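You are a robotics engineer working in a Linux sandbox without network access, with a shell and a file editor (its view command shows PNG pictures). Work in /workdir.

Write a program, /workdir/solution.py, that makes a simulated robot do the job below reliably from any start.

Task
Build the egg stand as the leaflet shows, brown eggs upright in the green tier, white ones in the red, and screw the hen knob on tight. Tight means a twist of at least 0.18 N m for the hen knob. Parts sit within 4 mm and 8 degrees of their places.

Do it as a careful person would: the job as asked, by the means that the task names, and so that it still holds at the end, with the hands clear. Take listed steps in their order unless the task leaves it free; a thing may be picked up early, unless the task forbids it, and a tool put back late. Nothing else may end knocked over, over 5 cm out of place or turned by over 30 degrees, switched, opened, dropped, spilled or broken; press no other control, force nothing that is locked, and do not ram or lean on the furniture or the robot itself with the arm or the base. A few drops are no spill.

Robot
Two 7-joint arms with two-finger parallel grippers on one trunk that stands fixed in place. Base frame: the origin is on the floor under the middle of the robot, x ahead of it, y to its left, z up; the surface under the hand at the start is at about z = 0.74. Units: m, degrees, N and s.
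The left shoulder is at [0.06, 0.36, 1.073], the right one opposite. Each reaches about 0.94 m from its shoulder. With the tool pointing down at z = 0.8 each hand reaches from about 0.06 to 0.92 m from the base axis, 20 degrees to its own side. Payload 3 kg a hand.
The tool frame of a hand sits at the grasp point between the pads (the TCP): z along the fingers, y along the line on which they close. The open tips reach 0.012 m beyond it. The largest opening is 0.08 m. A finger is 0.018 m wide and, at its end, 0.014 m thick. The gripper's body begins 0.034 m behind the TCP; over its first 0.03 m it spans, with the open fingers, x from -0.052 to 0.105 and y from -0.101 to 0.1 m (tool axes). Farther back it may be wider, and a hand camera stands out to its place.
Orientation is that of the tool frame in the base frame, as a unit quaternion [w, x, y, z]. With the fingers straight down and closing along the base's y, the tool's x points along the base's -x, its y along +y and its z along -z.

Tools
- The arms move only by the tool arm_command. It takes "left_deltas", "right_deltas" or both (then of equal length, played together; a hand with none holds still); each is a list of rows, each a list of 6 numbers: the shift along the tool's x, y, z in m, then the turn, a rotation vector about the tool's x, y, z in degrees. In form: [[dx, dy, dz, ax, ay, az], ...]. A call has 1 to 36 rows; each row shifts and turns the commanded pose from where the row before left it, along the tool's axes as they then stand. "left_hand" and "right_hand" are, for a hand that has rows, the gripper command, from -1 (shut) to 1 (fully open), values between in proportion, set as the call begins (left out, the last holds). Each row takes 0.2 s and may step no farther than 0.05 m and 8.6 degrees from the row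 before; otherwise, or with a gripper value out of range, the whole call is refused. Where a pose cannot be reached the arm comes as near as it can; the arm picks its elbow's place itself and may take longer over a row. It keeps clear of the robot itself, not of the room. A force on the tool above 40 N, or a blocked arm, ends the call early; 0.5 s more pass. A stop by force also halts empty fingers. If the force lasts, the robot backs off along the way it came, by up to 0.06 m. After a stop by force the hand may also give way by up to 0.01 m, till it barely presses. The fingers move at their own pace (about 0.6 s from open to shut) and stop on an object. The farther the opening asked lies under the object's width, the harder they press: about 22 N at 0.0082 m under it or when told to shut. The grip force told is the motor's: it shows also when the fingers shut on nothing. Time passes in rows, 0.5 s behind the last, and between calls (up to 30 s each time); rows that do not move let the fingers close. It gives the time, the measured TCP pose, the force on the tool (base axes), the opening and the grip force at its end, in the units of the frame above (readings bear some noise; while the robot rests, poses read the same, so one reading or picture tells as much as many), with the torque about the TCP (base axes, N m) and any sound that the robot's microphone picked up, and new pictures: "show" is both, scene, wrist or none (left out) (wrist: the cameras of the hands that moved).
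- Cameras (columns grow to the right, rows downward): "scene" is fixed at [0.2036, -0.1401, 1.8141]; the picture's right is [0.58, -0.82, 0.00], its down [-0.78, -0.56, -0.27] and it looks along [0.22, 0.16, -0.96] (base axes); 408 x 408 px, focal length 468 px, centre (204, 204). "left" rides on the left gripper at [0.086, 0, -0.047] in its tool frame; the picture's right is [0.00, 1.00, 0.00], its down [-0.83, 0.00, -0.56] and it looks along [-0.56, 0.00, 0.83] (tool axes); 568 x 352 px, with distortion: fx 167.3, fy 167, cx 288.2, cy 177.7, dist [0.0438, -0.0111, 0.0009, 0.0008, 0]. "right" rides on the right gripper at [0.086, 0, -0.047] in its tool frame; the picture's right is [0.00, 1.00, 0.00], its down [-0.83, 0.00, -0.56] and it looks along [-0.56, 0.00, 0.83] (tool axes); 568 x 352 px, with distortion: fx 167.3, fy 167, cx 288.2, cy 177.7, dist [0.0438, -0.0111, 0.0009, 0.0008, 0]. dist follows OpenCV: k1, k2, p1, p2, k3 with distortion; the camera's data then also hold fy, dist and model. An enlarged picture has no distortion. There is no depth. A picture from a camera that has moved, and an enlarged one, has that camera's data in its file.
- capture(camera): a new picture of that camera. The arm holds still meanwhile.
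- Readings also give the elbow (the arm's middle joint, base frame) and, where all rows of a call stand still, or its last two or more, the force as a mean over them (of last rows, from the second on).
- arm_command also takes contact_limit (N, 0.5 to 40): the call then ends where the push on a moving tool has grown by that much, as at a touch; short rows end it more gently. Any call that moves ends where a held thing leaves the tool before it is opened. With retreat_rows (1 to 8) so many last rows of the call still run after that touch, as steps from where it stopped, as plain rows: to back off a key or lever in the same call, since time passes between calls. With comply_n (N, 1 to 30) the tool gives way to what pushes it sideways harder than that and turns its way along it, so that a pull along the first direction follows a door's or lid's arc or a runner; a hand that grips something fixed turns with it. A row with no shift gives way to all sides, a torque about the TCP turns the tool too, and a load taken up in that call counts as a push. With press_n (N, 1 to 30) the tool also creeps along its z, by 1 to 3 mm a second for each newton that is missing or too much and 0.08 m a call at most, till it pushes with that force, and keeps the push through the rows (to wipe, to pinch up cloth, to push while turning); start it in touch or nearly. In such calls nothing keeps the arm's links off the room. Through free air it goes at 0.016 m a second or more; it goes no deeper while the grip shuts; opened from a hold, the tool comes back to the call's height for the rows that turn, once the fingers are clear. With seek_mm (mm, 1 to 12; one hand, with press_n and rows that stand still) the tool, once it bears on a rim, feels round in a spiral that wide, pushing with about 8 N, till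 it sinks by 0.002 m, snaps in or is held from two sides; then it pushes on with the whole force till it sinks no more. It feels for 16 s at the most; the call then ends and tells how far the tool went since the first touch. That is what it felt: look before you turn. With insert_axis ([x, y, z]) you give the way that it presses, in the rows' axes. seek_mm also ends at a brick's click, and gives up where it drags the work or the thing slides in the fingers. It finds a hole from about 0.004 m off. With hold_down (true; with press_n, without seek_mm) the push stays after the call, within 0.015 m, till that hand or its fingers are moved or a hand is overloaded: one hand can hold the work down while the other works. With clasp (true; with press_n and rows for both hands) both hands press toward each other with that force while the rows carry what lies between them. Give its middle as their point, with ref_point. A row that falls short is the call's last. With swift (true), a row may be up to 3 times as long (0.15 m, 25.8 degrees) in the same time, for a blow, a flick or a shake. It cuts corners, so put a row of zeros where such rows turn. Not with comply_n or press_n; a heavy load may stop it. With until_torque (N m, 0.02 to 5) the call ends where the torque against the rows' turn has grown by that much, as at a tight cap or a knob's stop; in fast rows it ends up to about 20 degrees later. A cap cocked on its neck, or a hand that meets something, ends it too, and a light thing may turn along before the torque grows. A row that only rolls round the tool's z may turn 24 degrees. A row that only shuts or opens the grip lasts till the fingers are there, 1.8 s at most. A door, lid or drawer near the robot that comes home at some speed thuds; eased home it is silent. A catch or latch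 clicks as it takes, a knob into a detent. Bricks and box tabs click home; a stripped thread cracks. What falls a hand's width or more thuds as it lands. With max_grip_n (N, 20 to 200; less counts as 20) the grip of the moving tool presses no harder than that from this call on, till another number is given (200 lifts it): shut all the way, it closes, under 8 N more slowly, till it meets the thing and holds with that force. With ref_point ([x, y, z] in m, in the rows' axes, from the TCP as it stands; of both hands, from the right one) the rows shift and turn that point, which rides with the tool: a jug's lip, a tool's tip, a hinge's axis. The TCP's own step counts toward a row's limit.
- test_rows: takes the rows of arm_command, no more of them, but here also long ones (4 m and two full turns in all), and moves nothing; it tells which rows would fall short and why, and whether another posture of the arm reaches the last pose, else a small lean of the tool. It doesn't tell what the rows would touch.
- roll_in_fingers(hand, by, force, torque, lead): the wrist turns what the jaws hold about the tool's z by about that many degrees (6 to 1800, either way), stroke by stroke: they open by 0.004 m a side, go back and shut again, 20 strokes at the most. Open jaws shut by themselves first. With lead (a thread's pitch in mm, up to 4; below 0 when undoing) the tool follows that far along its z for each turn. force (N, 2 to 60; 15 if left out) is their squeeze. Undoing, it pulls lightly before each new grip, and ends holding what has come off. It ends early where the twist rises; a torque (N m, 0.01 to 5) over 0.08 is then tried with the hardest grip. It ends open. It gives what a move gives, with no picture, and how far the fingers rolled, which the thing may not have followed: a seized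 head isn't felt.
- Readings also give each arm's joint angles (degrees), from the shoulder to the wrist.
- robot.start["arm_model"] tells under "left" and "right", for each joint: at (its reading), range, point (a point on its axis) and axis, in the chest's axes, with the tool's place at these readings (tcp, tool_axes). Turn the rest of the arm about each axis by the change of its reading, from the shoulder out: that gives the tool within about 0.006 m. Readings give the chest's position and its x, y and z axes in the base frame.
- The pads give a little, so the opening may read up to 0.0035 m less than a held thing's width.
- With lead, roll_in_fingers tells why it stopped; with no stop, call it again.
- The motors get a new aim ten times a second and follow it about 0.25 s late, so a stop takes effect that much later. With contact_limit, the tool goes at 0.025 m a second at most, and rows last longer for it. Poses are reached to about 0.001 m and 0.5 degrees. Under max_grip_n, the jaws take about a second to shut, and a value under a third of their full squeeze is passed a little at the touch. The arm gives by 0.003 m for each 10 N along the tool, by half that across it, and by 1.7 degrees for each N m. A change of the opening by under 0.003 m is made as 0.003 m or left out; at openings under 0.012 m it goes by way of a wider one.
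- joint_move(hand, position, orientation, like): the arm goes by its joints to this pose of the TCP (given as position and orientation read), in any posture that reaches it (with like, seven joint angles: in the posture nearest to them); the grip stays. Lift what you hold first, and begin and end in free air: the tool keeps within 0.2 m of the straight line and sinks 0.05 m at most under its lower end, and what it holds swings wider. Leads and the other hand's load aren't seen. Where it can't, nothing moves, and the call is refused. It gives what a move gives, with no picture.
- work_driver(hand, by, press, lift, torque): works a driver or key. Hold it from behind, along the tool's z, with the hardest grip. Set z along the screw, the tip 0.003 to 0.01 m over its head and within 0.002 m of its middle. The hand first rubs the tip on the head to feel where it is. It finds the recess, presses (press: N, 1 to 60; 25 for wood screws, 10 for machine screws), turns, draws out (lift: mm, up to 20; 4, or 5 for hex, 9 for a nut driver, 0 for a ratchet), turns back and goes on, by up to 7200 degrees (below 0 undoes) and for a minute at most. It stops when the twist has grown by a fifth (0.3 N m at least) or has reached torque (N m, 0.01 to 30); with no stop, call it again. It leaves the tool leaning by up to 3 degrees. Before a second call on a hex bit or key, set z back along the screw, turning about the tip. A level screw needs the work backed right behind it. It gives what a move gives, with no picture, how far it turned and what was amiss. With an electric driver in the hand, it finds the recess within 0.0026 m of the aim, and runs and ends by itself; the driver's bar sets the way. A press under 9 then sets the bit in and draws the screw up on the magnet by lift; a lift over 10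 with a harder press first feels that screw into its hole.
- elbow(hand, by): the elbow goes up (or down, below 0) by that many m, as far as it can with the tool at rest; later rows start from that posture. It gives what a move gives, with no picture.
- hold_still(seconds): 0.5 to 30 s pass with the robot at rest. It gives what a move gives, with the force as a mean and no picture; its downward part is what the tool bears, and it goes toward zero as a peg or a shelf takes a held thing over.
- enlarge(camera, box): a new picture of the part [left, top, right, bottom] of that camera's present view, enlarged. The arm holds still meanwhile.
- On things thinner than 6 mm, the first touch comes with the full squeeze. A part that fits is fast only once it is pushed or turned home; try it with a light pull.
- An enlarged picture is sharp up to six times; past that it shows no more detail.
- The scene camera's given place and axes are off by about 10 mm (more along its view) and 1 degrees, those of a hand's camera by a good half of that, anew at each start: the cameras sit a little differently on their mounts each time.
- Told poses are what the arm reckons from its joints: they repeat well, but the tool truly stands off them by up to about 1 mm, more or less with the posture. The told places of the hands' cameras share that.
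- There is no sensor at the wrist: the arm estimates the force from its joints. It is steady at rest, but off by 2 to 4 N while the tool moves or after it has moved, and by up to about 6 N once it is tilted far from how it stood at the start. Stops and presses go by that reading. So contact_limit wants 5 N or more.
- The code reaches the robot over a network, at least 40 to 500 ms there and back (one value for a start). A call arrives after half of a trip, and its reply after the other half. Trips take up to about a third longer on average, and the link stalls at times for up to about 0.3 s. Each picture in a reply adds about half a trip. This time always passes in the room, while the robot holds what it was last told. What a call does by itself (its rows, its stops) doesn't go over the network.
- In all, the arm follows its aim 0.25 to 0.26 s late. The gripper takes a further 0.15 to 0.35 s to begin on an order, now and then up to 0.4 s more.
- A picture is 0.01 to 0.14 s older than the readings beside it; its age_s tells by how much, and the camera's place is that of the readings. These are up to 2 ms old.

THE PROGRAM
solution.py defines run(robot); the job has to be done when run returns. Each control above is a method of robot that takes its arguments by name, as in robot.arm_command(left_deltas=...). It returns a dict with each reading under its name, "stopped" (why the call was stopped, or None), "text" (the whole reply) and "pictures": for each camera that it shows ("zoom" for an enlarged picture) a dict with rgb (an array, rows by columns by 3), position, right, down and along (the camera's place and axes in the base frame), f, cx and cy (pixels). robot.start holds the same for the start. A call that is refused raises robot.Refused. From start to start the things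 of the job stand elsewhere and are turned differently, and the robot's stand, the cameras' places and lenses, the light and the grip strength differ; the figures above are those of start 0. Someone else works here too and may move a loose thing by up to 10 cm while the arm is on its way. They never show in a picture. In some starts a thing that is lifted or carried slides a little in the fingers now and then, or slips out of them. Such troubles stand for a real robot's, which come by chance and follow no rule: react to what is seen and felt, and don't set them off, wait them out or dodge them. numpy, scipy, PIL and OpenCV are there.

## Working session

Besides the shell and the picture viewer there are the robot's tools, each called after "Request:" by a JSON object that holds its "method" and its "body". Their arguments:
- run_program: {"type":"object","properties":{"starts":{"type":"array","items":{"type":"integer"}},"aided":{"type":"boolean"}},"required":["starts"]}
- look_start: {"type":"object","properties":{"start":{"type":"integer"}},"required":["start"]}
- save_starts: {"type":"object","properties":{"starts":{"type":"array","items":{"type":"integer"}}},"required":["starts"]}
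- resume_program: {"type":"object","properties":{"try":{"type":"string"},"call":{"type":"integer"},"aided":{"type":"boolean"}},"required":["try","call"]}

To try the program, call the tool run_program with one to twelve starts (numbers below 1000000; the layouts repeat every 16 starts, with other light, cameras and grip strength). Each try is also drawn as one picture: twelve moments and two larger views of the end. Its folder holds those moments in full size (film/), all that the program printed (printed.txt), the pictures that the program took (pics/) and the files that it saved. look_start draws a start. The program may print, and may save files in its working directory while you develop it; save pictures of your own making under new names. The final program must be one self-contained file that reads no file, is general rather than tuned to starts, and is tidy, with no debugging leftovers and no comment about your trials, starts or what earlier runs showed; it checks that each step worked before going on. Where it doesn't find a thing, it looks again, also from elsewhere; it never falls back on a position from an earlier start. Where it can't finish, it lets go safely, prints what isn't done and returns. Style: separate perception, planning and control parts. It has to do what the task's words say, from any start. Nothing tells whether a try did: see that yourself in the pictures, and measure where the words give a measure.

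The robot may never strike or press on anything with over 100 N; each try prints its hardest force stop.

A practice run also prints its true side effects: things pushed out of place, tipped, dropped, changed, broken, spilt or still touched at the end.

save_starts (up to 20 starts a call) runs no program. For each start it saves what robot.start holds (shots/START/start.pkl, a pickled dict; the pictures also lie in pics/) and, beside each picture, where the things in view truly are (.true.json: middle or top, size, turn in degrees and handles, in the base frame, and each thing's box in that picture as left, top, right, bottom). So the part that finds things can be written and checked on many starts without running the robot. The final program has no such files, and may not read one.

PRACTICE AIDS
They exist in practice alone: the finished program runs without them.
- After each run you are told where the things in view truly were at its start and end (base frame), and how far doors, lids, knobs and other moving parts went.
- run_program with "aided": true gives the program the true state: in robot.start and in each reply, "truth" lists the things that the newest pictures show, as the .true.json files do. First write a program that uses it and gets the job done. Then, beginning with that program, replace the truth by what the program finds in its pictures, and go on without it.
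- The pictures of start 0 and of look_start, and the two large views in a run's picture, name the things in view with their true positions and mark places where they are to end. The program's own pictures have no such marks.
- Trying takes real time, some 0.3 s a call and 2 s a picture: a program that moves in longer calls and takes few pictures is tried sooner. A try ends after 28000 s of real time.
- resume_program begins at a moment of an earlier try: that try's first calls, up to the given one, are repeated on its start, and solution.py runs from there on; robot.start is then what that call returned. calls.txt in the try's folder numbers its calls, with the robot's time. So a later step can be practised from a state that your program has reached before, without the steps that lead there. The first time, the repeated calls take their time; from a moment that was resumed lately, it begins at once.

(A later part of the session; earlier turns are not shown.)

```bash
cd /workdir; cat src/20_perception.py
```

```text
# ======================================================================================
# Perception: pictures, and fitting models to them
# ======================================================================================

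# Bands of warmth (red over green; 0 on the board, 1 on the table) and the softness of their ends.
COLOURS = {"green": (-99, -2, 1.5), "dark": (-2.5, 0.8, 0.8), "white": (-2, -0.4, 0.4), "pale": (-2, 0.2, 0.4),
           "cream": (-0.5, 0.5, 0.5), "bare": (-0.4, 2.2, 0.4), "brown": (1.45, 4.2, 0.5), "red": (3.8, 99, 1.5)}

# How far a thing may be expected to shift along (m) and turn about (radians) the three axes.
FREE = np.array([0.02, 0.02, 0.02, 0.5, 0.5, 0.5])
LEVEL = np.array([0.02, 0.02, 0.02, 1e-4, 1e-4, 0.5])
SLIDING = np.array([0.02, 0.02, 3e-4, 1e-4, 1e-4, 0.1])
SHIFTING = np.array([0.02, 0.02, 6e-4, 1e-5, 1e-5, 1e-5])
RESTING = np.array([4e-3, 4e-3, 4e-4, 0.015, 0.015, 0.06])
IN_HAND = np.array([2e-3, 5e-4, 3e-3, 0.03, 0.03, 0.06])
ON_POST = np.array([1e-3, 1e-3, 3e-3, 0.04, 0.04, 0.08])
MOUNT_FREEDOM = np.array([0.01, 0.01, 0.01, 0.02, 0.02, 0.02])


@dataclass(eq=False)
class Thing:
    shape: Shape
    pose: np.ndarray
    colour: str = ""
    score: float = 0.0

    @property
    def middle(self):
        return apply(self.pose, self.shape.middle)

    @property
    def points(self):
        return apply(self.pose, self.shape.points)

    def moved(self, pose):
        return Thing(self.shape, pose, self.colour, self.score)


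@dataclass(eq=False)
class Camera:
    """Where a hand's camera truly sits in the tool frame, and how warm board and table look to it."""
    mount: np.ndarray
    doubt: float = 8 * MM
    board_warmth: float = 0.0
    table_warmth: float = 0.0


class Sight:
    """The geometry of a pinhole camera."""

    def __init__(self, pose, f=500.0, centre=(0.0, 0.0)):
        self.pose, self.f, self.centre = pose, f, np.array(centre)

    @property
    def eye(self):
        return self.pose[:3, 3]

    def project(self, points):
        local = (points - self.eye) @ self.pose[:3, :3]
        return self.centre + self.f * local[..., :2] / np.maximum(local[..., 2:], 5 * MM)

    def scale(self, point):
        """Pixels to the millimetre at a point."""
        return self.f * MM / np.linalg.norm(point - self.eye)

    def across(self, points, ways):
        """The direction in the picture that crosses an outline at each of its points."""
        along = self.project(points + ways * 0.1 * MM) - self.project(points)
        return along[:, ::-1] * (1, -1) / (np.linalg.norm(along, axis=1, keepdims=True) + 1e-9)

    def hidden(self, points, things):
        """Which of the points lie behind one of the things."""
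        hidden = np.zeros(len(points), bool)
        pixels, length = self.project(points), np.linalg.norm(points - self.eye, axis=1)
        for thing in things:
            shape, reach = thing.shape, thing.middle - self.eye
            passing = reach @ reach - ((points - self.eye) @ reach / length) ** 2 < shape.radius ** 2
            near = np.flatnonzero(passing & ~hidden)
            if not len(near):
                continue
            height = shape.normals @ apply(invert(thing.pose), self.eye) - shape.levels
            front = np.flatnonzero(height > 0)
            corners = self.project(apply(thing.pose, shape.faces[front]))
            low, high, x, y = corners.min(1), corners.max(1), pixels[near, :1], pixels[near, 1:]
            i, j = np.nonzero((x > low[:, 0]) & (x < high[:, 0]) & (y > low[:, 1]) & (y < high[:, 1]))
            i, face = near[i], front[j]
            a = corners[j] - pixels[i, None]
            b = np.roll(a, -1, 1)
            inside = (a[..., 0] * b[..., 1] - a[..., 1] * b[..., 0] <= 1e-6).all(1)
            approach = ((self.eye - points[i]) @ thing.pose[:3, :3] * shape.normals[face]).sum(1)
            hidden[i[inside & (height[face] < approach * (1 - MM / length[i]))]] = True
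        return hidden


class View(Sight):
    """One picture without distortion, with the tool pose and opening at which it was taken."""

    def __init__(self, picture, camera, tool, opening):
        super().__init__(None, picture["f"], (picture["cx"] - 0.5, picture["cy"] - 0.5))
        self.camera, self.tool, self.opening = camera, tool, opening
        rgb = picture["rgb"].astype(np.float32)
        if "dist" in picture:
            told, plain = (np.array([[self.f, 0, self.centre[0]], [0, fy, self.centre[1]], [0, 0, 1]])
                           for fy in (picture["fy"], self.f))
            maps = cv2.initUndistortRectifyMap(told, np.array(picture["dist"], float), None, plain,
                                               rgb.shape[1::-1], cv2.CV_32FC1)
            rgb = cv2.remap(rgb, *maps, cv2.INTER_CUBIC, borderMode=cv2.BORDER_REPLICATE)
        self.rgb = cv2.GaussianBlur(np.clip(rgb, 0, 255), (0, 0), 0.7)
        self.warmth = np.log((self.rgb[..., 0] + 4) / (self.rgb[..., 1] + 4))
        self.dark_level = 0.5 * np.percentile(self.rgb[::4, ::4, 1], 70)
        self.place()

    def place(self):
        """Takes the camera's present mount, and masks the fingers and the picture's rim."""
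        self.pose = self.tool @ self.camera.mount
        self.clear = np.zeros(self.rgb.shape[:2], np.uint8)
        self.clear[3:-3, 3:-3] = 1
        for corners in hand_in_view(self.opening, self.camera.doubt):
            pixels = np.clip(self.project(apply(self.tool, corners)), -9000, 9000)
            cv2.fillConvexPoly(self.clear, cv2.convexHull(pixels.astype(np.int32)), 0)

    def shows(self, pixels):
        column, row = np.moveaxis(np.round(pixels).astype(int), -1, 0)
        return self.clear[np.clip(row, 0, self.clear.shape[0] - 1), np.clip(column, 0, self.clear.shape[1] - 1)] > 0

    def sees(self, points):
        return self.shows(self.project(points))

    def exposed(self, thing, others):
        """The share of a thing that is in the picture and behind none of the others."""
        points = thing.points[::len(thing.shape.points) // 30]
        return np.mean(self.sees(points) & ~self.hidden(points, [other for other in others if other is not thing]))

    def sample(self, image, pixels):
        """Values at pixel positions that are arranged in rows and columns."""
        return cv2.remap(image, pixels.astype(np.float32), None, cv2.INTER_LINEAR, borderMode=cv2.BORDER_REPLICATE)

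    def tones(self, points):
        """Warmth and brightness at the points, and where these can be trusted."""
        pixels = self.project(points)
        rgb = self.sample(self.rgb, pixels)
        return self.sample(self.warmth, pixels), rgb[..., 1], self.shows(pixels) & (rgb[..., 0] < 251)

    def colour(self, name, points):
        """How surely the points show the named colour, and where that can be told."""
        def above(value, limit, softness):
            return np.clip(0.5 + (value - limit) / softness, 0, 1)

        warmth, light, seen = self.tones(points)
        warmth = (warmth - self.camera.board_warmth) / (self.camera.table_warmth - self.camera.board_warmth)
        low, high, softness = COLOURS[name]
        dark = above(self.dark_level, light, 20)
        shade = {"dark": dark, "white": 1 - dark, "pale": 1 - dark}.get(name, 1)
        return above(warmth, low, softness) * above(high, warmth, softness) * shade, seen

    @cached_property
    def grain(self):
        """Strength and direction (as a doubled angle) of the edges near each pixel."""
        rgb = cv2.GaussianBlur(self.rgb, (0, 0), self.f / 600)
        level = cv2.blur(rgb, (9, 9)) + 25
        dx, dy = (cv2.Sobel(rgb, cv2.CV_32F, *axis, scale=0.25) / level for axis in ((1, 0), (0, 1)))
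        dx, dy = (2.3 * change - 1.3 * change.mean(2, keepdims=True) for change in (dx, dy))
        xx, yy, xy = (dx * dx).mean(2), (dy * dy).mean(2), (dx * dy).mean(2)
        grain = np.dstack([xx - yy, 2 * xy]) / (xx + yy + 0.07 ** 2)[..., None]
        return cv2.GaussianBlur(grain, (0, 0), self.f / 250)

    def outline(self, thing, others=(), creases=False, count=120):
        """Points, in the thing's frame, on the edges that this picture should show, with their directions."""
        shape = thing.shape
        first, second = (shape.normals @ apply(invert(thing.pose), self.eye) > shape.levels)[shape.sides].T
        edges = shape.edges[(first != second) | (creases & shape.sharp & first)]
        pixels = self.project(apply(thing.pose, edges))
        length = np.linalg.norm(pixels[:, 1] - pixels[:, 0], axis=1)
        total = np.cumsum(length)
        marks = np.arange(1, length.sum(), max(3, length.sum() / count))
        edge = np.searchsorted(total, marks)
        ways = edges[edge, 1] - edges[edge, 0]
        points = edges[edge, 1] - ways * ((total[edge] - marks) / length[edge])[:, None]
        seen = self.shows(self.project(apply(thing.pose, points)))
        seen[seen] = ~self.hidden(apply(thing.pose, points[seen]), others if shape is EGG else [thing, *others])
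        return points[seen], ways[seen] / np.linalg.norm(ways[seen], axis=1, keepdims=True)

    def match(self, points, ways, reach):
        """Seeks an edge within `reach` pixels of each outline point.

        Returns its offset in pixels, how clear it is, and how a shift of the point changes the offset.
        """
        pixels, across = self.project(points), self.across(points, ways)
        steps = np.arange(-reach - 2, reach + 3)
        lines = pixels[:, None] + steps[:, None] * across[:, None]
        side = across[:, None, ::-1] * (1, -1)
        colours = sum(self.sample(self.rgb, lines + k * side) for k in (-1, 0, 1)) / 3
        change = (colours[:, 2:] - colours[:, :-2]) / (colours.mean(1, keepdims=True) + 25)
        light = change.mean(2, keepdims=True)
        strength = np.sqrt(light[..., 0] ** 2 + 3 * ((change - light) ** 2).sum(2))
        before, middle, after, steps = strength[:, :-2], strength[:, 1:-1], strength[:, 2:], steps[2:-2]
        clarity = (middle > before) * (middle >= after) * self.shows(lines[:, 2:-2]) * middle / (middle + 0.08)
        best = np.arange(len(points)), np.argmax(clarity * np.exp(-(steps / reach) ** 2), 1)
        bend = np.maximum(2 * middle[best] - before[best] - after[best], 1e-6)
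        offset = steps[best[1]] + np.clip(0.5 * (after[best] - before[best]) / bend, -0.5, 0.5)
        slope = np.column_stack([self.f * across, -(across * (pixels - self.centre)).sum(1)]) @ self.pose[:3, :3].T
        return offset, clarity[best], slope / ((points - self.eye) @ self.pose[:3, 2:3])


def hand_in_view(opening, margin):
    """Corner points, in the tool frame, of the convex parts of the hand that its camera sees."""
    def prism(*sections):
        return np.array([(sx * (x * MM + margin), y, z * MM) for x, ys, z in sections for sx in (-1, 1) for y in ys])

    def span(side, inner, outer):
        return side * (opening / 2 + inner * MM - margin), side * (opening / 2 + outer * MM + margin)

    parts = [prism((14, (-0.11, 0.11), -33), (22, (-0.11, 0.11), -52))]
    for side in (-1, 1):
        parts.append(prism((9, span(side, 0, 14.5), 12 + margin / MM), (9, span(side, 0, 16), -7)))
        parts.append(prism((9, span(side, 1, 16), -7), (11.5, span(side, 6, 27), -34)))
    return parts


def nudged(pose, shift, swing, pivot):
    """A pose after a small shift and a small turn about a pivot."""
    rotation = turn(swing)
    return make_pose(pivot + shift + rotation @ (pose[:3, 3] - pivot), rotation @ pose[:3, :3])


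def fit(things, views, others=(), reaches=(5, 3, 2, 1), freedom=(FREE,), cameras=(), count=120, axes=np.eye(3)):
    """Moves the things, and the given cameras, till the outlines lie on edges in the pictures.

    `reaches` are the distances, in mm, over which edges are sought in each round.
    `freedom` tells how far the things may move along and about `axes`: one row for each, or one for all as one body.
    """
    bodies = len(freedom)
    freedom = np.concatenate([*freedom, *[MOUNT_FREEDOM] * len(cameras)])
    moved = np.zeros(len(freedom))
    for reach in reaches:
        outlines = []
        for view, (number, thing) in product(views, enumerate(things)):
            scale, rest = view.scale(thing.middle), [other for other in (*things, *others) if other is not thing]
            points, ways = view.outline(thing, rest, reach <= 2 and scale > 1.2, count)
            if len(points) > 5:
                outlines.append((view, number, points, ways, int(max(2, round(reach * scale)))))
        for _ in range(2 if outlines else 0):
            blocks = []
            for view, number, points, ways, pixels in outlines:
                thing = things[number]
                points = apply(thing.pose, points)
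                offset, clarity, slope = view.match(points, ways @ thing.pose[:3, :3].T, pixels)
                rows = np.zeros((len(points), len(freedom) // 6, 2, 3))
                rows[:, number % bodies] = np.stack([slope, np.cross(points - thing.middle, slope)], 1) @ axes
                if view.camera in cameras:
                    rows[:, bodies + cameras.index(view.camera)] = -np.stack(
                        [slope, np.cross(points - view.eye, slope)], 1) @ view.tool[:3, :3]
                blocks.append((rows.reshape(len(points), -1), offset, clarity, np.full(len(points), 0.3 + 0.2 * pixels)))
            rows, offset, clarity, spread = map(np.concatenate, zip(*blocks))
            step = np.zeros(len(freedom))
            for _ in range(4):
                weight = clarity / (1 + ((offset - rows @ step) / spread) ** 2) ** 2 / spread ** 2 / 8
                step = np.linalg.solve((rows.T * weight) @ rows + np.diag(freedom ** -2.0),
                                       rows.T @ (weight * offset) - moved / freedom ** 2)
            moved += step
            for thing, part in zip(things, cycle(step.reshape(-1, 2, 3)[:bodies])):
                shift, swing, axis = *(part @ axes.T), thing.pose[:3, 2]
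                thing.pose = nudged(thing.pose, shift, swing - (thing.shape in ROUND) * (swing @ axis) * axis, thing.middle)
            for camera, part in zip(cameras, step.reshape(-1, 2, 3)[bodies:]):
                camera.mount = nudged(camera.mount, *part, camera.mount[:3, 3])
            for view in views if cameras else ():
                view.place()


def share_of_colour(colour, points, views, board=None):
    """Share of the pictures in which the points, arranged in rows and columns, show a colour.

    With a board given, white may be as warm as the light from the table makes it, unless that board lies behind.
    """
    total, count = np.zeros(points.shape[:2], np.float32), np.full(points.shape[:2], 0.3, np.float32)
    for view in views:
        value, seen = view.colour(colour, points)
        if board and colour == "white":
            eye, ahead = apply(invert(board.pose), view.eye), apply(invert(board.pose), points)
            behind = eye + (ahead - eye) * eye[2] / (eye[2] - ahead[..., 2:])
            beside = (np.abs(behind) > (np.array(BOARD_SIZE) / 2 + 8) * MM).any(2)
            value[beside] = view.colour("pale", points)[0][beside]
        total += seen * value
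        count += seen
    return total / count


def agreement(thing, views, others=()):
    """How well the pictures bear out a thing's outline, from 0 to about 1."""
    edges, count = 0.0, 10
    for view in views:
        scale = view.scale(thing.middle)
        points, ways = view.outline(thing, others, scale > 1.2 and thing.shape is not HEN)
        if len(points) > 5:
            offset, clarity, _ = view.match(apply(thing.pose, points), ways @ thing.pose[:3, :3].T, int(2 + scale))
            edges += np.sum(np.minimum(clarity / 0.4, 1) * np.exp(-(offset / (0.7 + 0.5 * scale)) ** 2))
            count += len(points)
    return edges / count


def colour_agreement(thing, views, others=()):
    """How well the pictures bear out a thing's colour, from 0.4 to 1."""
    inner = (0.3 * thing.middle + 0.7 * thing.points)[::len(thing.shape.points) // 40]
    tinted, count = 0.7, 1
    for view in views:
        value, seen = view.colour("pale" if thing.colour == "white" else thing.colour, inner[None])
        seen &= ~view.hidden(inner, others)
        tinted, count = tinted + value[seen].sum(), count + seen.sum()
    return min(1, 0.4 + tinted / count)
```

```bash
cd /workdir; cat src/25_finding.py
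```

```text
# ======================================================================================
# Perception: finding the things and keeping track of them
# ======================================================================================

TABLE = 0.74
LIKELY, SURE = 0.55, 0.65  # Scores from which a part is kept in mind, and from which it is believed.


def leaning(tilts, yaws, rolls=(0,)):
    return [about("z", yaw) @ about("y", lean) @ about("z", roll) for lean, yaw, roll in product(tilts, yaws, rolls)]


COLLAR_RESTS = [np.eye(3), *leaning([35, 60], range(0, 360, 45)), *leaning([90], range(0, 180, 20))]
RESTS = {SHORT_COLLAR: COLLAR_RESTS, LONG_COLLAR: COLLAR_RESTS,
         EGG: [np.eye(3), *leaning([45], range(0, 360, 60)), *leaning([90], range(0, 360, 40))],
         HEN: [*leaning([0], range(0, 360, 30)), *leaning([90], range(0, 360, 20), (90, 270)),
               *leaning([90], range(0, 360, 30), (0, 45, 135, 180, 225, 315))]}
SHAPES_OF_COLOUR = {"white": (EGG, HEN), "brown": (EGG, SHORT_COLLAR, LONG_COLLAR)}


class Floorplan:
    """A grid over a part of the table."""
    STEP = 4 * MM

    def __init__(self, low=(0.16, -0.56), high=(1.14, 0.86)):
        self.x, self.y = np.meshgrid(*(np.arange(a, b, self.STEP) for a, b in zip(low, high)), indexing="ij")

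    @classmethod
    def round(cls, point, radius):
        return cls(point[:2] - radius, point[:2] + radius)

    def at(self, z):
        return np.dstack([self.x, self.y, np.full(self.x.shape, z)])

    def locate(self, shape, evidence, z, yaws, allowed=True):
        """The level pose in which the shape's footprint stands out most from the evidence round it."""
        best, size = (-np.inf, None), 2 * int(shape.radius / self.STEP) + 15
        for yaw in yaws:
            footprint = np.zeros((size, size), np.uint8)
            cells = np.round((shape.points @ about("z", yaw).T)[:, :2] / self.STEP).astype(int) + size // 2
            footprint[cells[:, 0], cells[:, 1]] = 1
            footprint = cv2.morphologyEx(footprint, cv2.MORPH_CLOSE, np.ones((3, 3)))
            border = cv2.dilate(footprint, np.ones((11, 11))) - footprint
            contrast = allowed * cv2.filter2D(evidence, -1, footprint / footprint.sum() - border / border.sum(),
                                              borderType=cv2.BORDER_CONSTANT)
            cell = np.unravel_index(np.argmax(contrast), contrast.shape)
            if contrast[cell] > best[0]:
                best = contrast[cell], make_pose((self.x[cell], self.y[cell], z), about("z", yaw))
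        return best[1]

    def peaks(self, evidence, z, least):
        evidence = cv2.GaussianBlur(evidence, (0, 0), 6 * MM / self.STEP, borderType=cv2.BORDER_CONSTANT)
        cells = (evidence >= ndimage.maximum_filter(evidence, 7)) & (evidence > least)
        return list(zip(evidence[cells], self.at(z)[cells]))


def edge_support(thing, shifts, views):
    """For each shift of the thing, how many edges of the right direction lie near its outline."""
    total, count = np.zeros(len(shifts)), 10
    for view in views:
        points, ways = view.outline(thing, count=50)
        if len(points) > 5:
            points = apply(thing.pose, points)
            x, y = view.across(points, ways @ thing.pose[:3, :3].T).T
            slide = view.project(thing.middle + shifts) - view.project(thing.middle)
            grain = view.sample(view.grain, view.project(points) + slide[:, None])
            total += grain.reshape(len(shifts), -1) @ np.column_stack([x * x - y * y, 2 * x * y]).ravel()
            count += len(points)
    return total / count


def best_fit(guesses, views, others, reaches=(4, 3, 2, 1), freedom=FREE, axes=np.eye(3), by_colour=False):
    """Fits each guess at a thing and returns the one that the pictures bear out best."""
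    for thing in guesses:
        fit([thing], views, others, reaches, [freedom], axes=axes)
        thing.score = agreement(thing, views, others) * (colour_agreement(thing, views, others) if by_colour else 1)
    return max(guesses, key=lambda thing: thing.score)


def upside_down(thing):
    flip = make_pose(thing.shape.middle, about("y", 180)) @ make_pose(-thing.shape.middle)
    return thing.moved(thing.pose @ flip)


def clashes(thing, other):
    """Whether two parts claim the same room."""
    return np.linalg.norm(thing.middle - other.middle) < 0.85 * (CORE[thing.shape] + CORE[other.shape])


class Scene:
    """What is known of the table: board, leaflet, foot, the parts on the stand and the loose ones."""

    def __init__(self, views, cameras):
        self.seats = leaflet_order()
        self.loose, self.cameras = [], cameras
        plan, top = Floorplan(), TABLE + BOARD_SIZE[2] * MM
        self.board = self.find_board(plan, top, views)
        near = (np.abs(self.on_board(plan.at(top)))[..., :2] < (0.24, 0.47)).all(2)
        self.foot = Thing(FOOT, plan.locate(FOOT, share_of_colour("dark", plan.at(top), views), top, [0], near))
        fit([self.board, self.foot], views, (), (25, 18, 12, 8, 5), [LEVEL] * 2, self.cameras, 200)
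        for view in views:
            view.camera.doubt = 1.5 * MM
            view.place()
        self.loose = [self.locate_tier(shape, plan, views) for shape in TIERS]
        self.calibrate(views, (6, 4, 3, 2))
        self.leaflet = self.find_leaflet(plan, views)
        self.clutter = self.find_clutter(plan, views)

    # ---- the board and what stands round it

    def find_board(self, plan, top, views):
        def warmth(camera, points, percentile=50):
            tones = [view.tones(points) for view in views if view.camera is camera]
            return np.percentile(np.concatenate([value[seen] for value, _, seen in tones]), percentile)

        for camera in self.cameras:
            camera.table_warmth = warmth(camera, plan.at(TABLE), 80)
            camera.board_warmth = camera.table_warmth - 0.12
        cream, white = (share_of_colour(colour, plan.at(top), views) for colour in ("cream", "white"))
        pose = plan.locate(BOARD, cream, top, range(-24, 25, 3))
        near = np.linalg.norm(plan.at(top) - pose[:3, 3], axis=2) < 0.08
        pose = plan.locate(BOARD, cream + white, top, heading(pose) + np.arange(-3, 4), near)
        beside = np.concatenate([Floorplan((-0.14, y), (0.2, y + 0.06)).at(TABLE - top) for y in (-0.47, 0.41)], 1)
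        for camera in self.cameras:
            camera.board_warmth = warmth(camera, apply(pose, Floorplan((-0.14, -0.15), (0.14, 0.37)).at(0)))
            camera.table_warmth = max(warmth(camera, apply(pose, beside)), camera.board_warmth + 0.08)
        return Thing(BOARD, pose)

    def find_leaflet(self, plan, views):
        behind = (np.abs(self.on_board(plan.at(TABLE)) - (0.35, 0, 0))[..., :2] < (0.11, 0.3)).all(2)
        white = share_of_colour("white", plan.at(TABLE), views)
        leaflet = Thing(LEAFLET, plan.locate(LEAFLET_HEM, white, TABLE, range(-24, 25, 3), behind))
        fit([leaflet], views, [self.foot], (20, 12, 8, 5), [SLIDING], count=200)
        return leaflet

    def find_clutter(self, plan, views):
        """Points a hand's width over whatever covers the table beside the board."""
        ground, local = plan.at(TABLE), self.on_board(plan.at(TABLE))
        seen = sum(view.tones(ground)[2] for view in views) >= 2
        covered = seen & (share_of_colour("bare", ground, views) < 0.15)
        covered = ndimage.binary_opening(covered, np.ones((15, 15)))
        covered &= (np.abs(local[..., 1]) > 0.42) & (local[..., 0] > -0.12)
        rim = covered & ~ndimage.binary_erosion(covered)
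        return np.concatenate([plan.at(TABLE + rise)[rim] for rise in np.arange(0.01, 0.08, 0.01)]
                              + [plan.at(TABLE + 0.08)[::2, ::2][covered[::2, ::2]]])

    def calibrate(self, views, reaches):
        """Fits the cameras' mounts together with the large things."""
        things = [self.board, self.foot, *(thing for thing in self.loose if thing.shape in TIERS)]
        fit(things, views, [thing for thing in self.loose if thing not in things], reaches,
            [LEVEL] * len(things), self.cameras, 200)

    def on_board(self, points):
        return apply(invert(self.board.pose), points)

    @cached_property
    def board_heights(self):
        """Height over the board's top on a millimetre grid, and the grid's middle."""
        x, y = np.abs(np.meshgrid(np.arange(-170, 171), np.arange(-400, 401), indexing="ij"))
        height = np.where((x < BOARD_SIZE[0] / 2) & (y < BOARD_SIZE[1] / 2), 0, -BOARD_SIZE[2])
        for tray_x, tray_y in TRAYS:
            x, y = np.abs(np.meshgrid(np.arange(-170, 171) - tray_x, np.arange(-400, 401) - tray_y, indexing="ij"))
            solid = (x < TRAY_SIZE[0] / 2) & (y < TRAY_SIZE[1] / 2) & (np.hypot(x, y - HOLE_OFFSET) > HOLE_RADIUS)
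            height[solid] = TRAY_SIZE[2]
        return height * MM, np.array([170, 400])

    def ground(self, points):
        """Height of the table, the board, a tray or the wall at the points."""
        height, middle = self.board_heights
        local = (points[..., :2] - self.board.pose[:2, 3]) @ self.board.pose[:2, :2]
        cells = np.clip(np.round(local / MM).astype(int) + middle, 0, 2 * middle)
        return self.board.pose[2, 3] + height[cells[..., 0], cells[..., 1]] + (local[..., 1] > WALL)

    # ---- what is where

    @property
    def stack(self):
        return [seat.thing for seat in self.seats if seat.thing]

    def things(self, without=None):
        return [thing for thing in (self.board, self.leaflet, self.foot, *self.stack, *self.loose) if thing is not without]

    def around(self, point, without=None):
        return [thing for thing in self.things(without) if np.linalg.norm(thing.middle - point) < 0.15 + thing.shape.radius]

    def seated(self, seat):
        """A part as it would sit in its seat."""
        twist = heading(invert(self.foot.pose) @ seat.tier.thing.pose) if seat.tier and seat.tier.thing else 0
        return Thing(seat.shape, self.foot.pose @ make_pose(rotation=about("z", twist)) @ seat.pose, seat.colour)

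    def like(self, model):
        return [thing for thing in self.loose if (thing.shape, thing.colour) == (model.shape, model.colour)]

    def lacking(self, model):
        """How many parts of this kind are neither on the stand nor known to lie loose."""
        empty = [seat for seat in self.seats if (seat.shape, seat.colour) == (model.shape, model.colour) and not seat.thing]
        return len(empty) - len(self.like(model))

    def from_post(self, point):
        return np.linalg.norm((point - self.foot.pose[:3, 3])[..., :2], axis=-1)

    # ---- the loose parts

    def locate_tier(self, shape, plan, views):
        top = self.board.pose[2, 3]
        evidence = share_of_colour(TIERS[shape], plan.at(top + 4 * MM), views)
        return Thing(shape, plan.locate(shape, evidence, top, range(0, 90, 6)), TIERS[shape])

    def guesses(self, shape, colour, spot, views, resting=True):
        """The three likeliest poses of a part near a spot; if resting, it bears on the ground."""
        side = np.arange(-15, 16, 3) * MM
        across = np.array(list(product(side, side, [0])))
        found = []
        for rotation in RESTS[shape]:
            thing = Thing(shape, make_pose(spot - rotation @ shape.middle, rotation), colour)
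            if resting:
                points = apply(thing.pose, shape.corners[::3]) + across[:, None]
                rest = (self.ground(points) - points[..., 2]).max(1)
                shifts = np.concatenate([across + np.outer(rest + rise * MM, UP) for rise in (-3, 0, 4)])
            else:
                shifts = np.concatenate([across + UP * rise for rise in side])
            support = edge_support(thing, shifts, views)
            thing.pose, thing.score = shifted(thing.pose, shifts[np.argmax(support)]), support.max()
            found.append(thing)
        return sorted(found, key=lambda thing: -thing.score)[:3]

    def identify(self, spot, colour, views):
        """The part of this colour, in the pose, that best explains the pictures at a spot."""
        views = sorted((view for view in views if view.sees(spot)), key=lambda view: -view.scale(spot))[:5]
        best = None
        for shape in SHAPES_OF_COLOUR[colour]:
            thing = best_fit(self.guesses(shape, colour, spot, views), views, self.around(spot), by_colour=True)
            if best is None or thing.score > best.score:
                best = thing
            if best.shape is EGG and best.score > 0.7:
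                break
        return best

    def refit(self, thing, views):
        """Fits a loose part anew, an egg also end for end. A poorer look at the same place does not shake the belief."""
        guesses = [thing.moved(thing.pose)]
        if thing.shape is EGG and tilt(thing.pose) > 30:
            guesses.append(upside_down(thing))
        best = best_fit(guesses, views, self.around(thing.middle, thing), by_colour=thing.shape not in TIERS)
        stays = best.score > LIKELY and np.linalg.norm(best.middle - thing.middle) < 3 * MM
        thing.pose, thing.score = best.pose, max(best.score, stays * thing.score)
        self.settle(thing)

    def settle(self, thing):
        """Takes out the small errors of a part that must be bearing on the ground."""
        if thing.shape in COLLARS and tilt(thing.pose) > 120:
            thing.pose = upside_down(thing).pose
        base = thing.pose[:3, 3]
        if tilt(thing.pose) < 4 and base[2] < self.ground(base) + 3 * MM:
            level = about("z", heading(thing.pose))
            thing.pose = make_pose(thing.middle - level @ thing.shape.middle, level)
        points = thing.points
        gap = (points[:, 2] - self.ground(points)).min()
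        if abs(gap) < 2.5 * MM and np.ptp(self.ground(points)) < MM:
            thing.pose = shifted(thing.pose, -UP * gap)

    def spots(self, plan, views):
        """Places that show a part's colour in most pictures, the likeliest first."""
        spots = []
        for colour, rise in product(SHAPES_OF_COLOUR, (0.053, 0.035, 0.017)):
            points = plan.at(TABLE + rise)
            local, by_leaflet = self.on_board(points), apply(invert(self.leaflet.pose), points)
            room = points[..., 2] - self.ground(points) > (0.02 if colour == "white" and rise > 0.02 else 0.005)
            room &= (by_leaflet[..., 0] < -0.098 + 0.36 * rise) | (np.abs(by_leaflet[..., 1]) > 0.215)
            room &= (local[..., 0] > -0.2) & (sum(view.sees(points) for view in views) >= 2)
            peaks = plan.peaks(room * share_of_colour(colour, points, views, self.board), TABLE + rise, 0.4)
            spots += [(value + 5 * rise, spot, colour) for value, spot in peaks]
        return [(spot, colour) for _, spot, colour in sorted(spots, key=lambda spot: -spot[0])]

    def in_sight(self, thing, views):
        others = [other for other in self.around(thing.middle) if other is not self.board]
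        return sum(view.exposed(thing, others) > 0.65 for view in views) >= 2

    @property
    def missing(self):
        return len(self.seats) - len(self.stack) - sum(thing.score > SURE for thing in self.loose)

    def update(self, views, plan):
        """Checks the loose parts that the pictures show, and looks for those that are missing."""
        seen = [thing for thing in self.loose if self.in_sight(thing, views)]
        for thing in seen:
            self.refit(thing, views)
        doubtful = [thing for thing in seen if thing.score < SURE]
        self.loose = [thing for thing in self.loose if thing not in doubtful]
        if not self.missing:
            return
        found = list(doubtful)
        for shape, colour in TIERS.items():
            if self.lacking(Thing(shape, None, colour)) > 0:
                tier = self.locate_tier(shape, plan, views)
                found.append(best_fit([tier], views, self.around(tier.middle), (6, 4, 3, 2)))
        for spot, colour in self.spots(plan, views):
            sure = [*self.stack, *(thing for thing in (*self.loose, *found) if thing.score > SURE)]
            if not any(np.linalg.norm((spot - thing.middle)[:2]) < CORE[thing.shape] + 4 * MM for thing in sure):
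                found.append(self.identify(spot, colour, views))
        for thing in sorted(found, key=lambda thing: -thing.score):
            if thing.score > LIKELY:
                self.admit(thing, seen)

    def admit(self, thing, seen):
        """Adds a part in place of less likely ones. One too many stands for one that is not in sight: it was moved."""
        rivals = [other for other in (*self.stack, *self.loose) if clashes(thing, other)]
        if any(other in self.stack or other.score > thing.score for other in rivals):
            return
        self.loose = [other for other in self.loose if other not in rivals]
        if self.lacking(thing) <= 0:
            weaker = [other for other in self.like(thing) if other.score < min(SURE, thing.score)]
            unseen = [other for other in self.like(thing) if other not in seen and thing.score > SURE]
            if not weaker and not unseen:
                return
            self.loose.remove(min(weaker, key=lambda other: other.score) if weaker else
                              min(unseen, key=lambda other: np.linalg.norm(other.middle - thing.middle)))
        self.settle(thing)
        self.loose.append(thing)
        seen.append(thing)

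    def confirm(self, thing, view):
        """Refines a part's place with a close picture. Returns whether the part still is where it was."""
        closer = best_fit([thing.moved(thing.pose)], [view], self.around(thing.middle, thing), (3, 2, 1, 1), RESTING)
        if closer.score < 0.45 or np.linalg.norm(closer.middle - thing.middle) > 4 * MM:
            return False
        thing.pose = closer.pose
        self.settle(thing)
        return True

    def find_in_hand(self, load, view):
        """A held part in the tool frame: as it was taken, unless the picture shows clearly that it has slid."""
        def slid(shift, degrees):
            return load.moved(view.tool @ make_pose(shift, about("y", degrees)) @ load.pose)

        axes, others = view.tool[:3, :3], self.around(view.tool[:3, 3])
        best = best_fit([slid(0, 0)], [view], others, (3, 2, 1, 1), IN_HAND, axes)
        if best.score < 0.6:
            swings = (0,) if load.shape is EGG else (-16, -8, 0, 8, 16)
            guesses = [slid(-axes[2] * drop * MM, degrees) for drop, degrees in product((0, 4, 8, 12), swings)]
            wider = best_fit(guesses, [view], others, (4, 3, 2, 1), IN_HAND, axes)
            best = wider if wider.score > best.score + 0.15 else best
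        return best.moved(invert(view.tool) @ best.pose) if best.score > 0.45 else load

    # ---- the stand

    def place_foot(self, pose):
        pose = at_height(pose, self.foot.pose[2, 3])
        for thing in self.stack:
            thing.pose = pose @ invert(self.foot.pose) @ thing.pose
        self.foot.pose = pose

    def follow_stand(self, views, held=()):
        """Refines the stand's place and the twist of its tiers. Returns whether the pictures bear the stand out."""
        stand = [self.foot, *self.stack]
        others = [thing for thing in (*self.around(self.foot.middle), *held) if thing not in stand]
        parts = [thing.moved(thing.pose) for thing in stand]
        fit(parts, views, others, (4, 3, 2, 1), [SHIFTING])
        self.foot.score = max(agreement(part, views, [other for other in (*parts, *others) if other is not part])
                              for part in parts)
        if self.foot.score < 0.45 or distance(parts[0].pose, self.foot.pose) > 4 * MM:
            return False
        self.place_foot(make_pose(parts[0].pose[:3, 3], self.foot.pose[:3, :3]))
        for seat in self.seats:
            if seat.thing and seat.shape in TIERS:
                tier = best_fit([seat.thing.moved(seat.thing.pose)], views,
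                                [*self.around(seat.thing.middle, seat.thing), *held], freedom=ON_POST)
                if tier.score > 0.6:
                    seat.thing.pose = make_pose(self.seated(seat).pose[:3, 3], tier.pose[:3, :3])
            elif seat.thing and seat.shape is EGG:
                seat.thing.pose = self.seated(seat).pose
        return True

    def find_foot(self, views):
        """Looks for the foot round its last place. Its square post, or a tier on it, shows its heading."""
        pose, z = self.foot.pose, self.foot.pose[2, 3]
        others = [thing for thing in self.around(self.foot.middle, self.foot) if thing not in self.stack]
        plan = Floorplan.round(pose[:3, 3], 0.2)
        places = [pose, plan.locate(FOOT, share_of_colour("dark", plan.at(z + 6 * MM), views), z, [heading(pose)])]
        pose = best_fit([self.foot.moved(place) for place in places], views, others, (8, 5, 3), SHIFTING).pose
        tiers = [seat for seat in self.seats if seat.thing and seat.shape in TIERS]
        shape, seat, step = (tiers[-1].shape, tiers[-1].pose, 6) if tiers else (FOOT, np.eye(4), 10)
        turned = [Thing(shape, pose @ make_pose(rotation=about("z", yaw)) @ seat) for yaw in range(-45, 45, step)]
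        best = best_fit(turned, views, others, (3, 2, 1), SLIDING)
        if best.score > 0.45:
            self.place_foot(best.pose @ invert(seat))

    def look_for_seated(self, seat, views):
        """The seat's part, if the pictures show it in the seat or above it."""
        model = self.seated(seat)
        others = self.around(model.middle, seat.thing)
        if seat.shape is EGG:
            thing = best_fit([(seat.thing or model).moved((seat.thing or model).pose)], views, others, (5, 4, 3, 2, 1, 1))
            if thing.score < SURE:
                guesses = self.guesses(EGG, seat.colour, model.middle + UP * 6 * MM, views, resting=False)
                thing = max(thing, best_fit(guesses, views, others), key=lambda thing: thing.score)
        else:
            shifts = np.outer(np.arange(0, STUD_TOP - seat.pose[2, 3], 2 * MM), UP)
            guesses = [model.moved(model.pose)]
            for yaw in range(0, 360, 20) if seat.shape is HEN else [0]:
                guess = model.moved(model.pose @ make_pose(rotation=about("z", yaw)))
                support = edge_support(guess, shifts, views)
                guesses.append(Thing(seat.shape, shifted(guess.pose, shifts[np.argmax(support)]), seat.colour, support.max()))
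            guesses[1:] = sorted(guesses[1:], key=lambda guess: -guess.score)[:3]
            thing = best_fit(guesses, views, others, freedom=ON_POST * (1, 1, 1, 1, 1, 4 if seat.shape is HEN else 1))
        return thing if thing.score > 0.6 else None

    def sits(self, thing, seat):
        """Whether a part is in its seat. The hen counts as soon as it stands on the stud."""
        offset = thing.middle - self.seated(seat).middle
        if seat.shape is HEN:
            return self.from_post(thing.pose[:3, 3]) < 3 * MM and -3 * MM < offset[2] < 11 * MM and tilt(thing.pose) < 8
        if seat.shape is EGG:
            return np.linalg.norm(offset[:2]) < 3.2 * MM and abs(offset[2]) < 5 * MM and tilt(thing.pose) < 5.5
        return np.linalg.norm(offset) < 3.5 * MM

    def fill(self, seat, thing):
        """Notes that a part sits in a seat. Only the hen's own pose is kept, for it is yet to be turned down."""
        seat.thing = thing if seat.shape is HEN else self.seated(seat)
        self.loose = [other for other in self.loose if other is not thing and not clashes(other, seat.thing)]

    def doubts(self, views, served):
        """Of the seat last served and the eggs in sight, those that the pictures do not show to be in order."""
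        doubts = []
        for seat in self.seats:
            if seat.thing and (seat is served or seat.shape is EGG and self.in_sight(seat.thing, views)):
                thing = self.look_for_seated(seat, views)
                if not thing or not self.sits(thing, seat):
                    doubts.append(seat)
                elif seat.shape is HEN:
                    self.fill(seat, thing)
        return doubts

    def review(self, seat, views):
        """Settles what is in a seat. What sits badly counts as loose; what the post runs through cannot be gone."""
        thing = self.look_for_seated(seat, views)
        if thing and self.sits(thing, seat):
            self.fill(seat, thing)
        elif thing and thing.score > SURE:
            seat.thing = None
            self.admit(thing, [])
        elif not thing and seat.thing and seat.shape in (EGG, HEN) and self.in_sight(seat.thing, views):
            seat.thing = None
```

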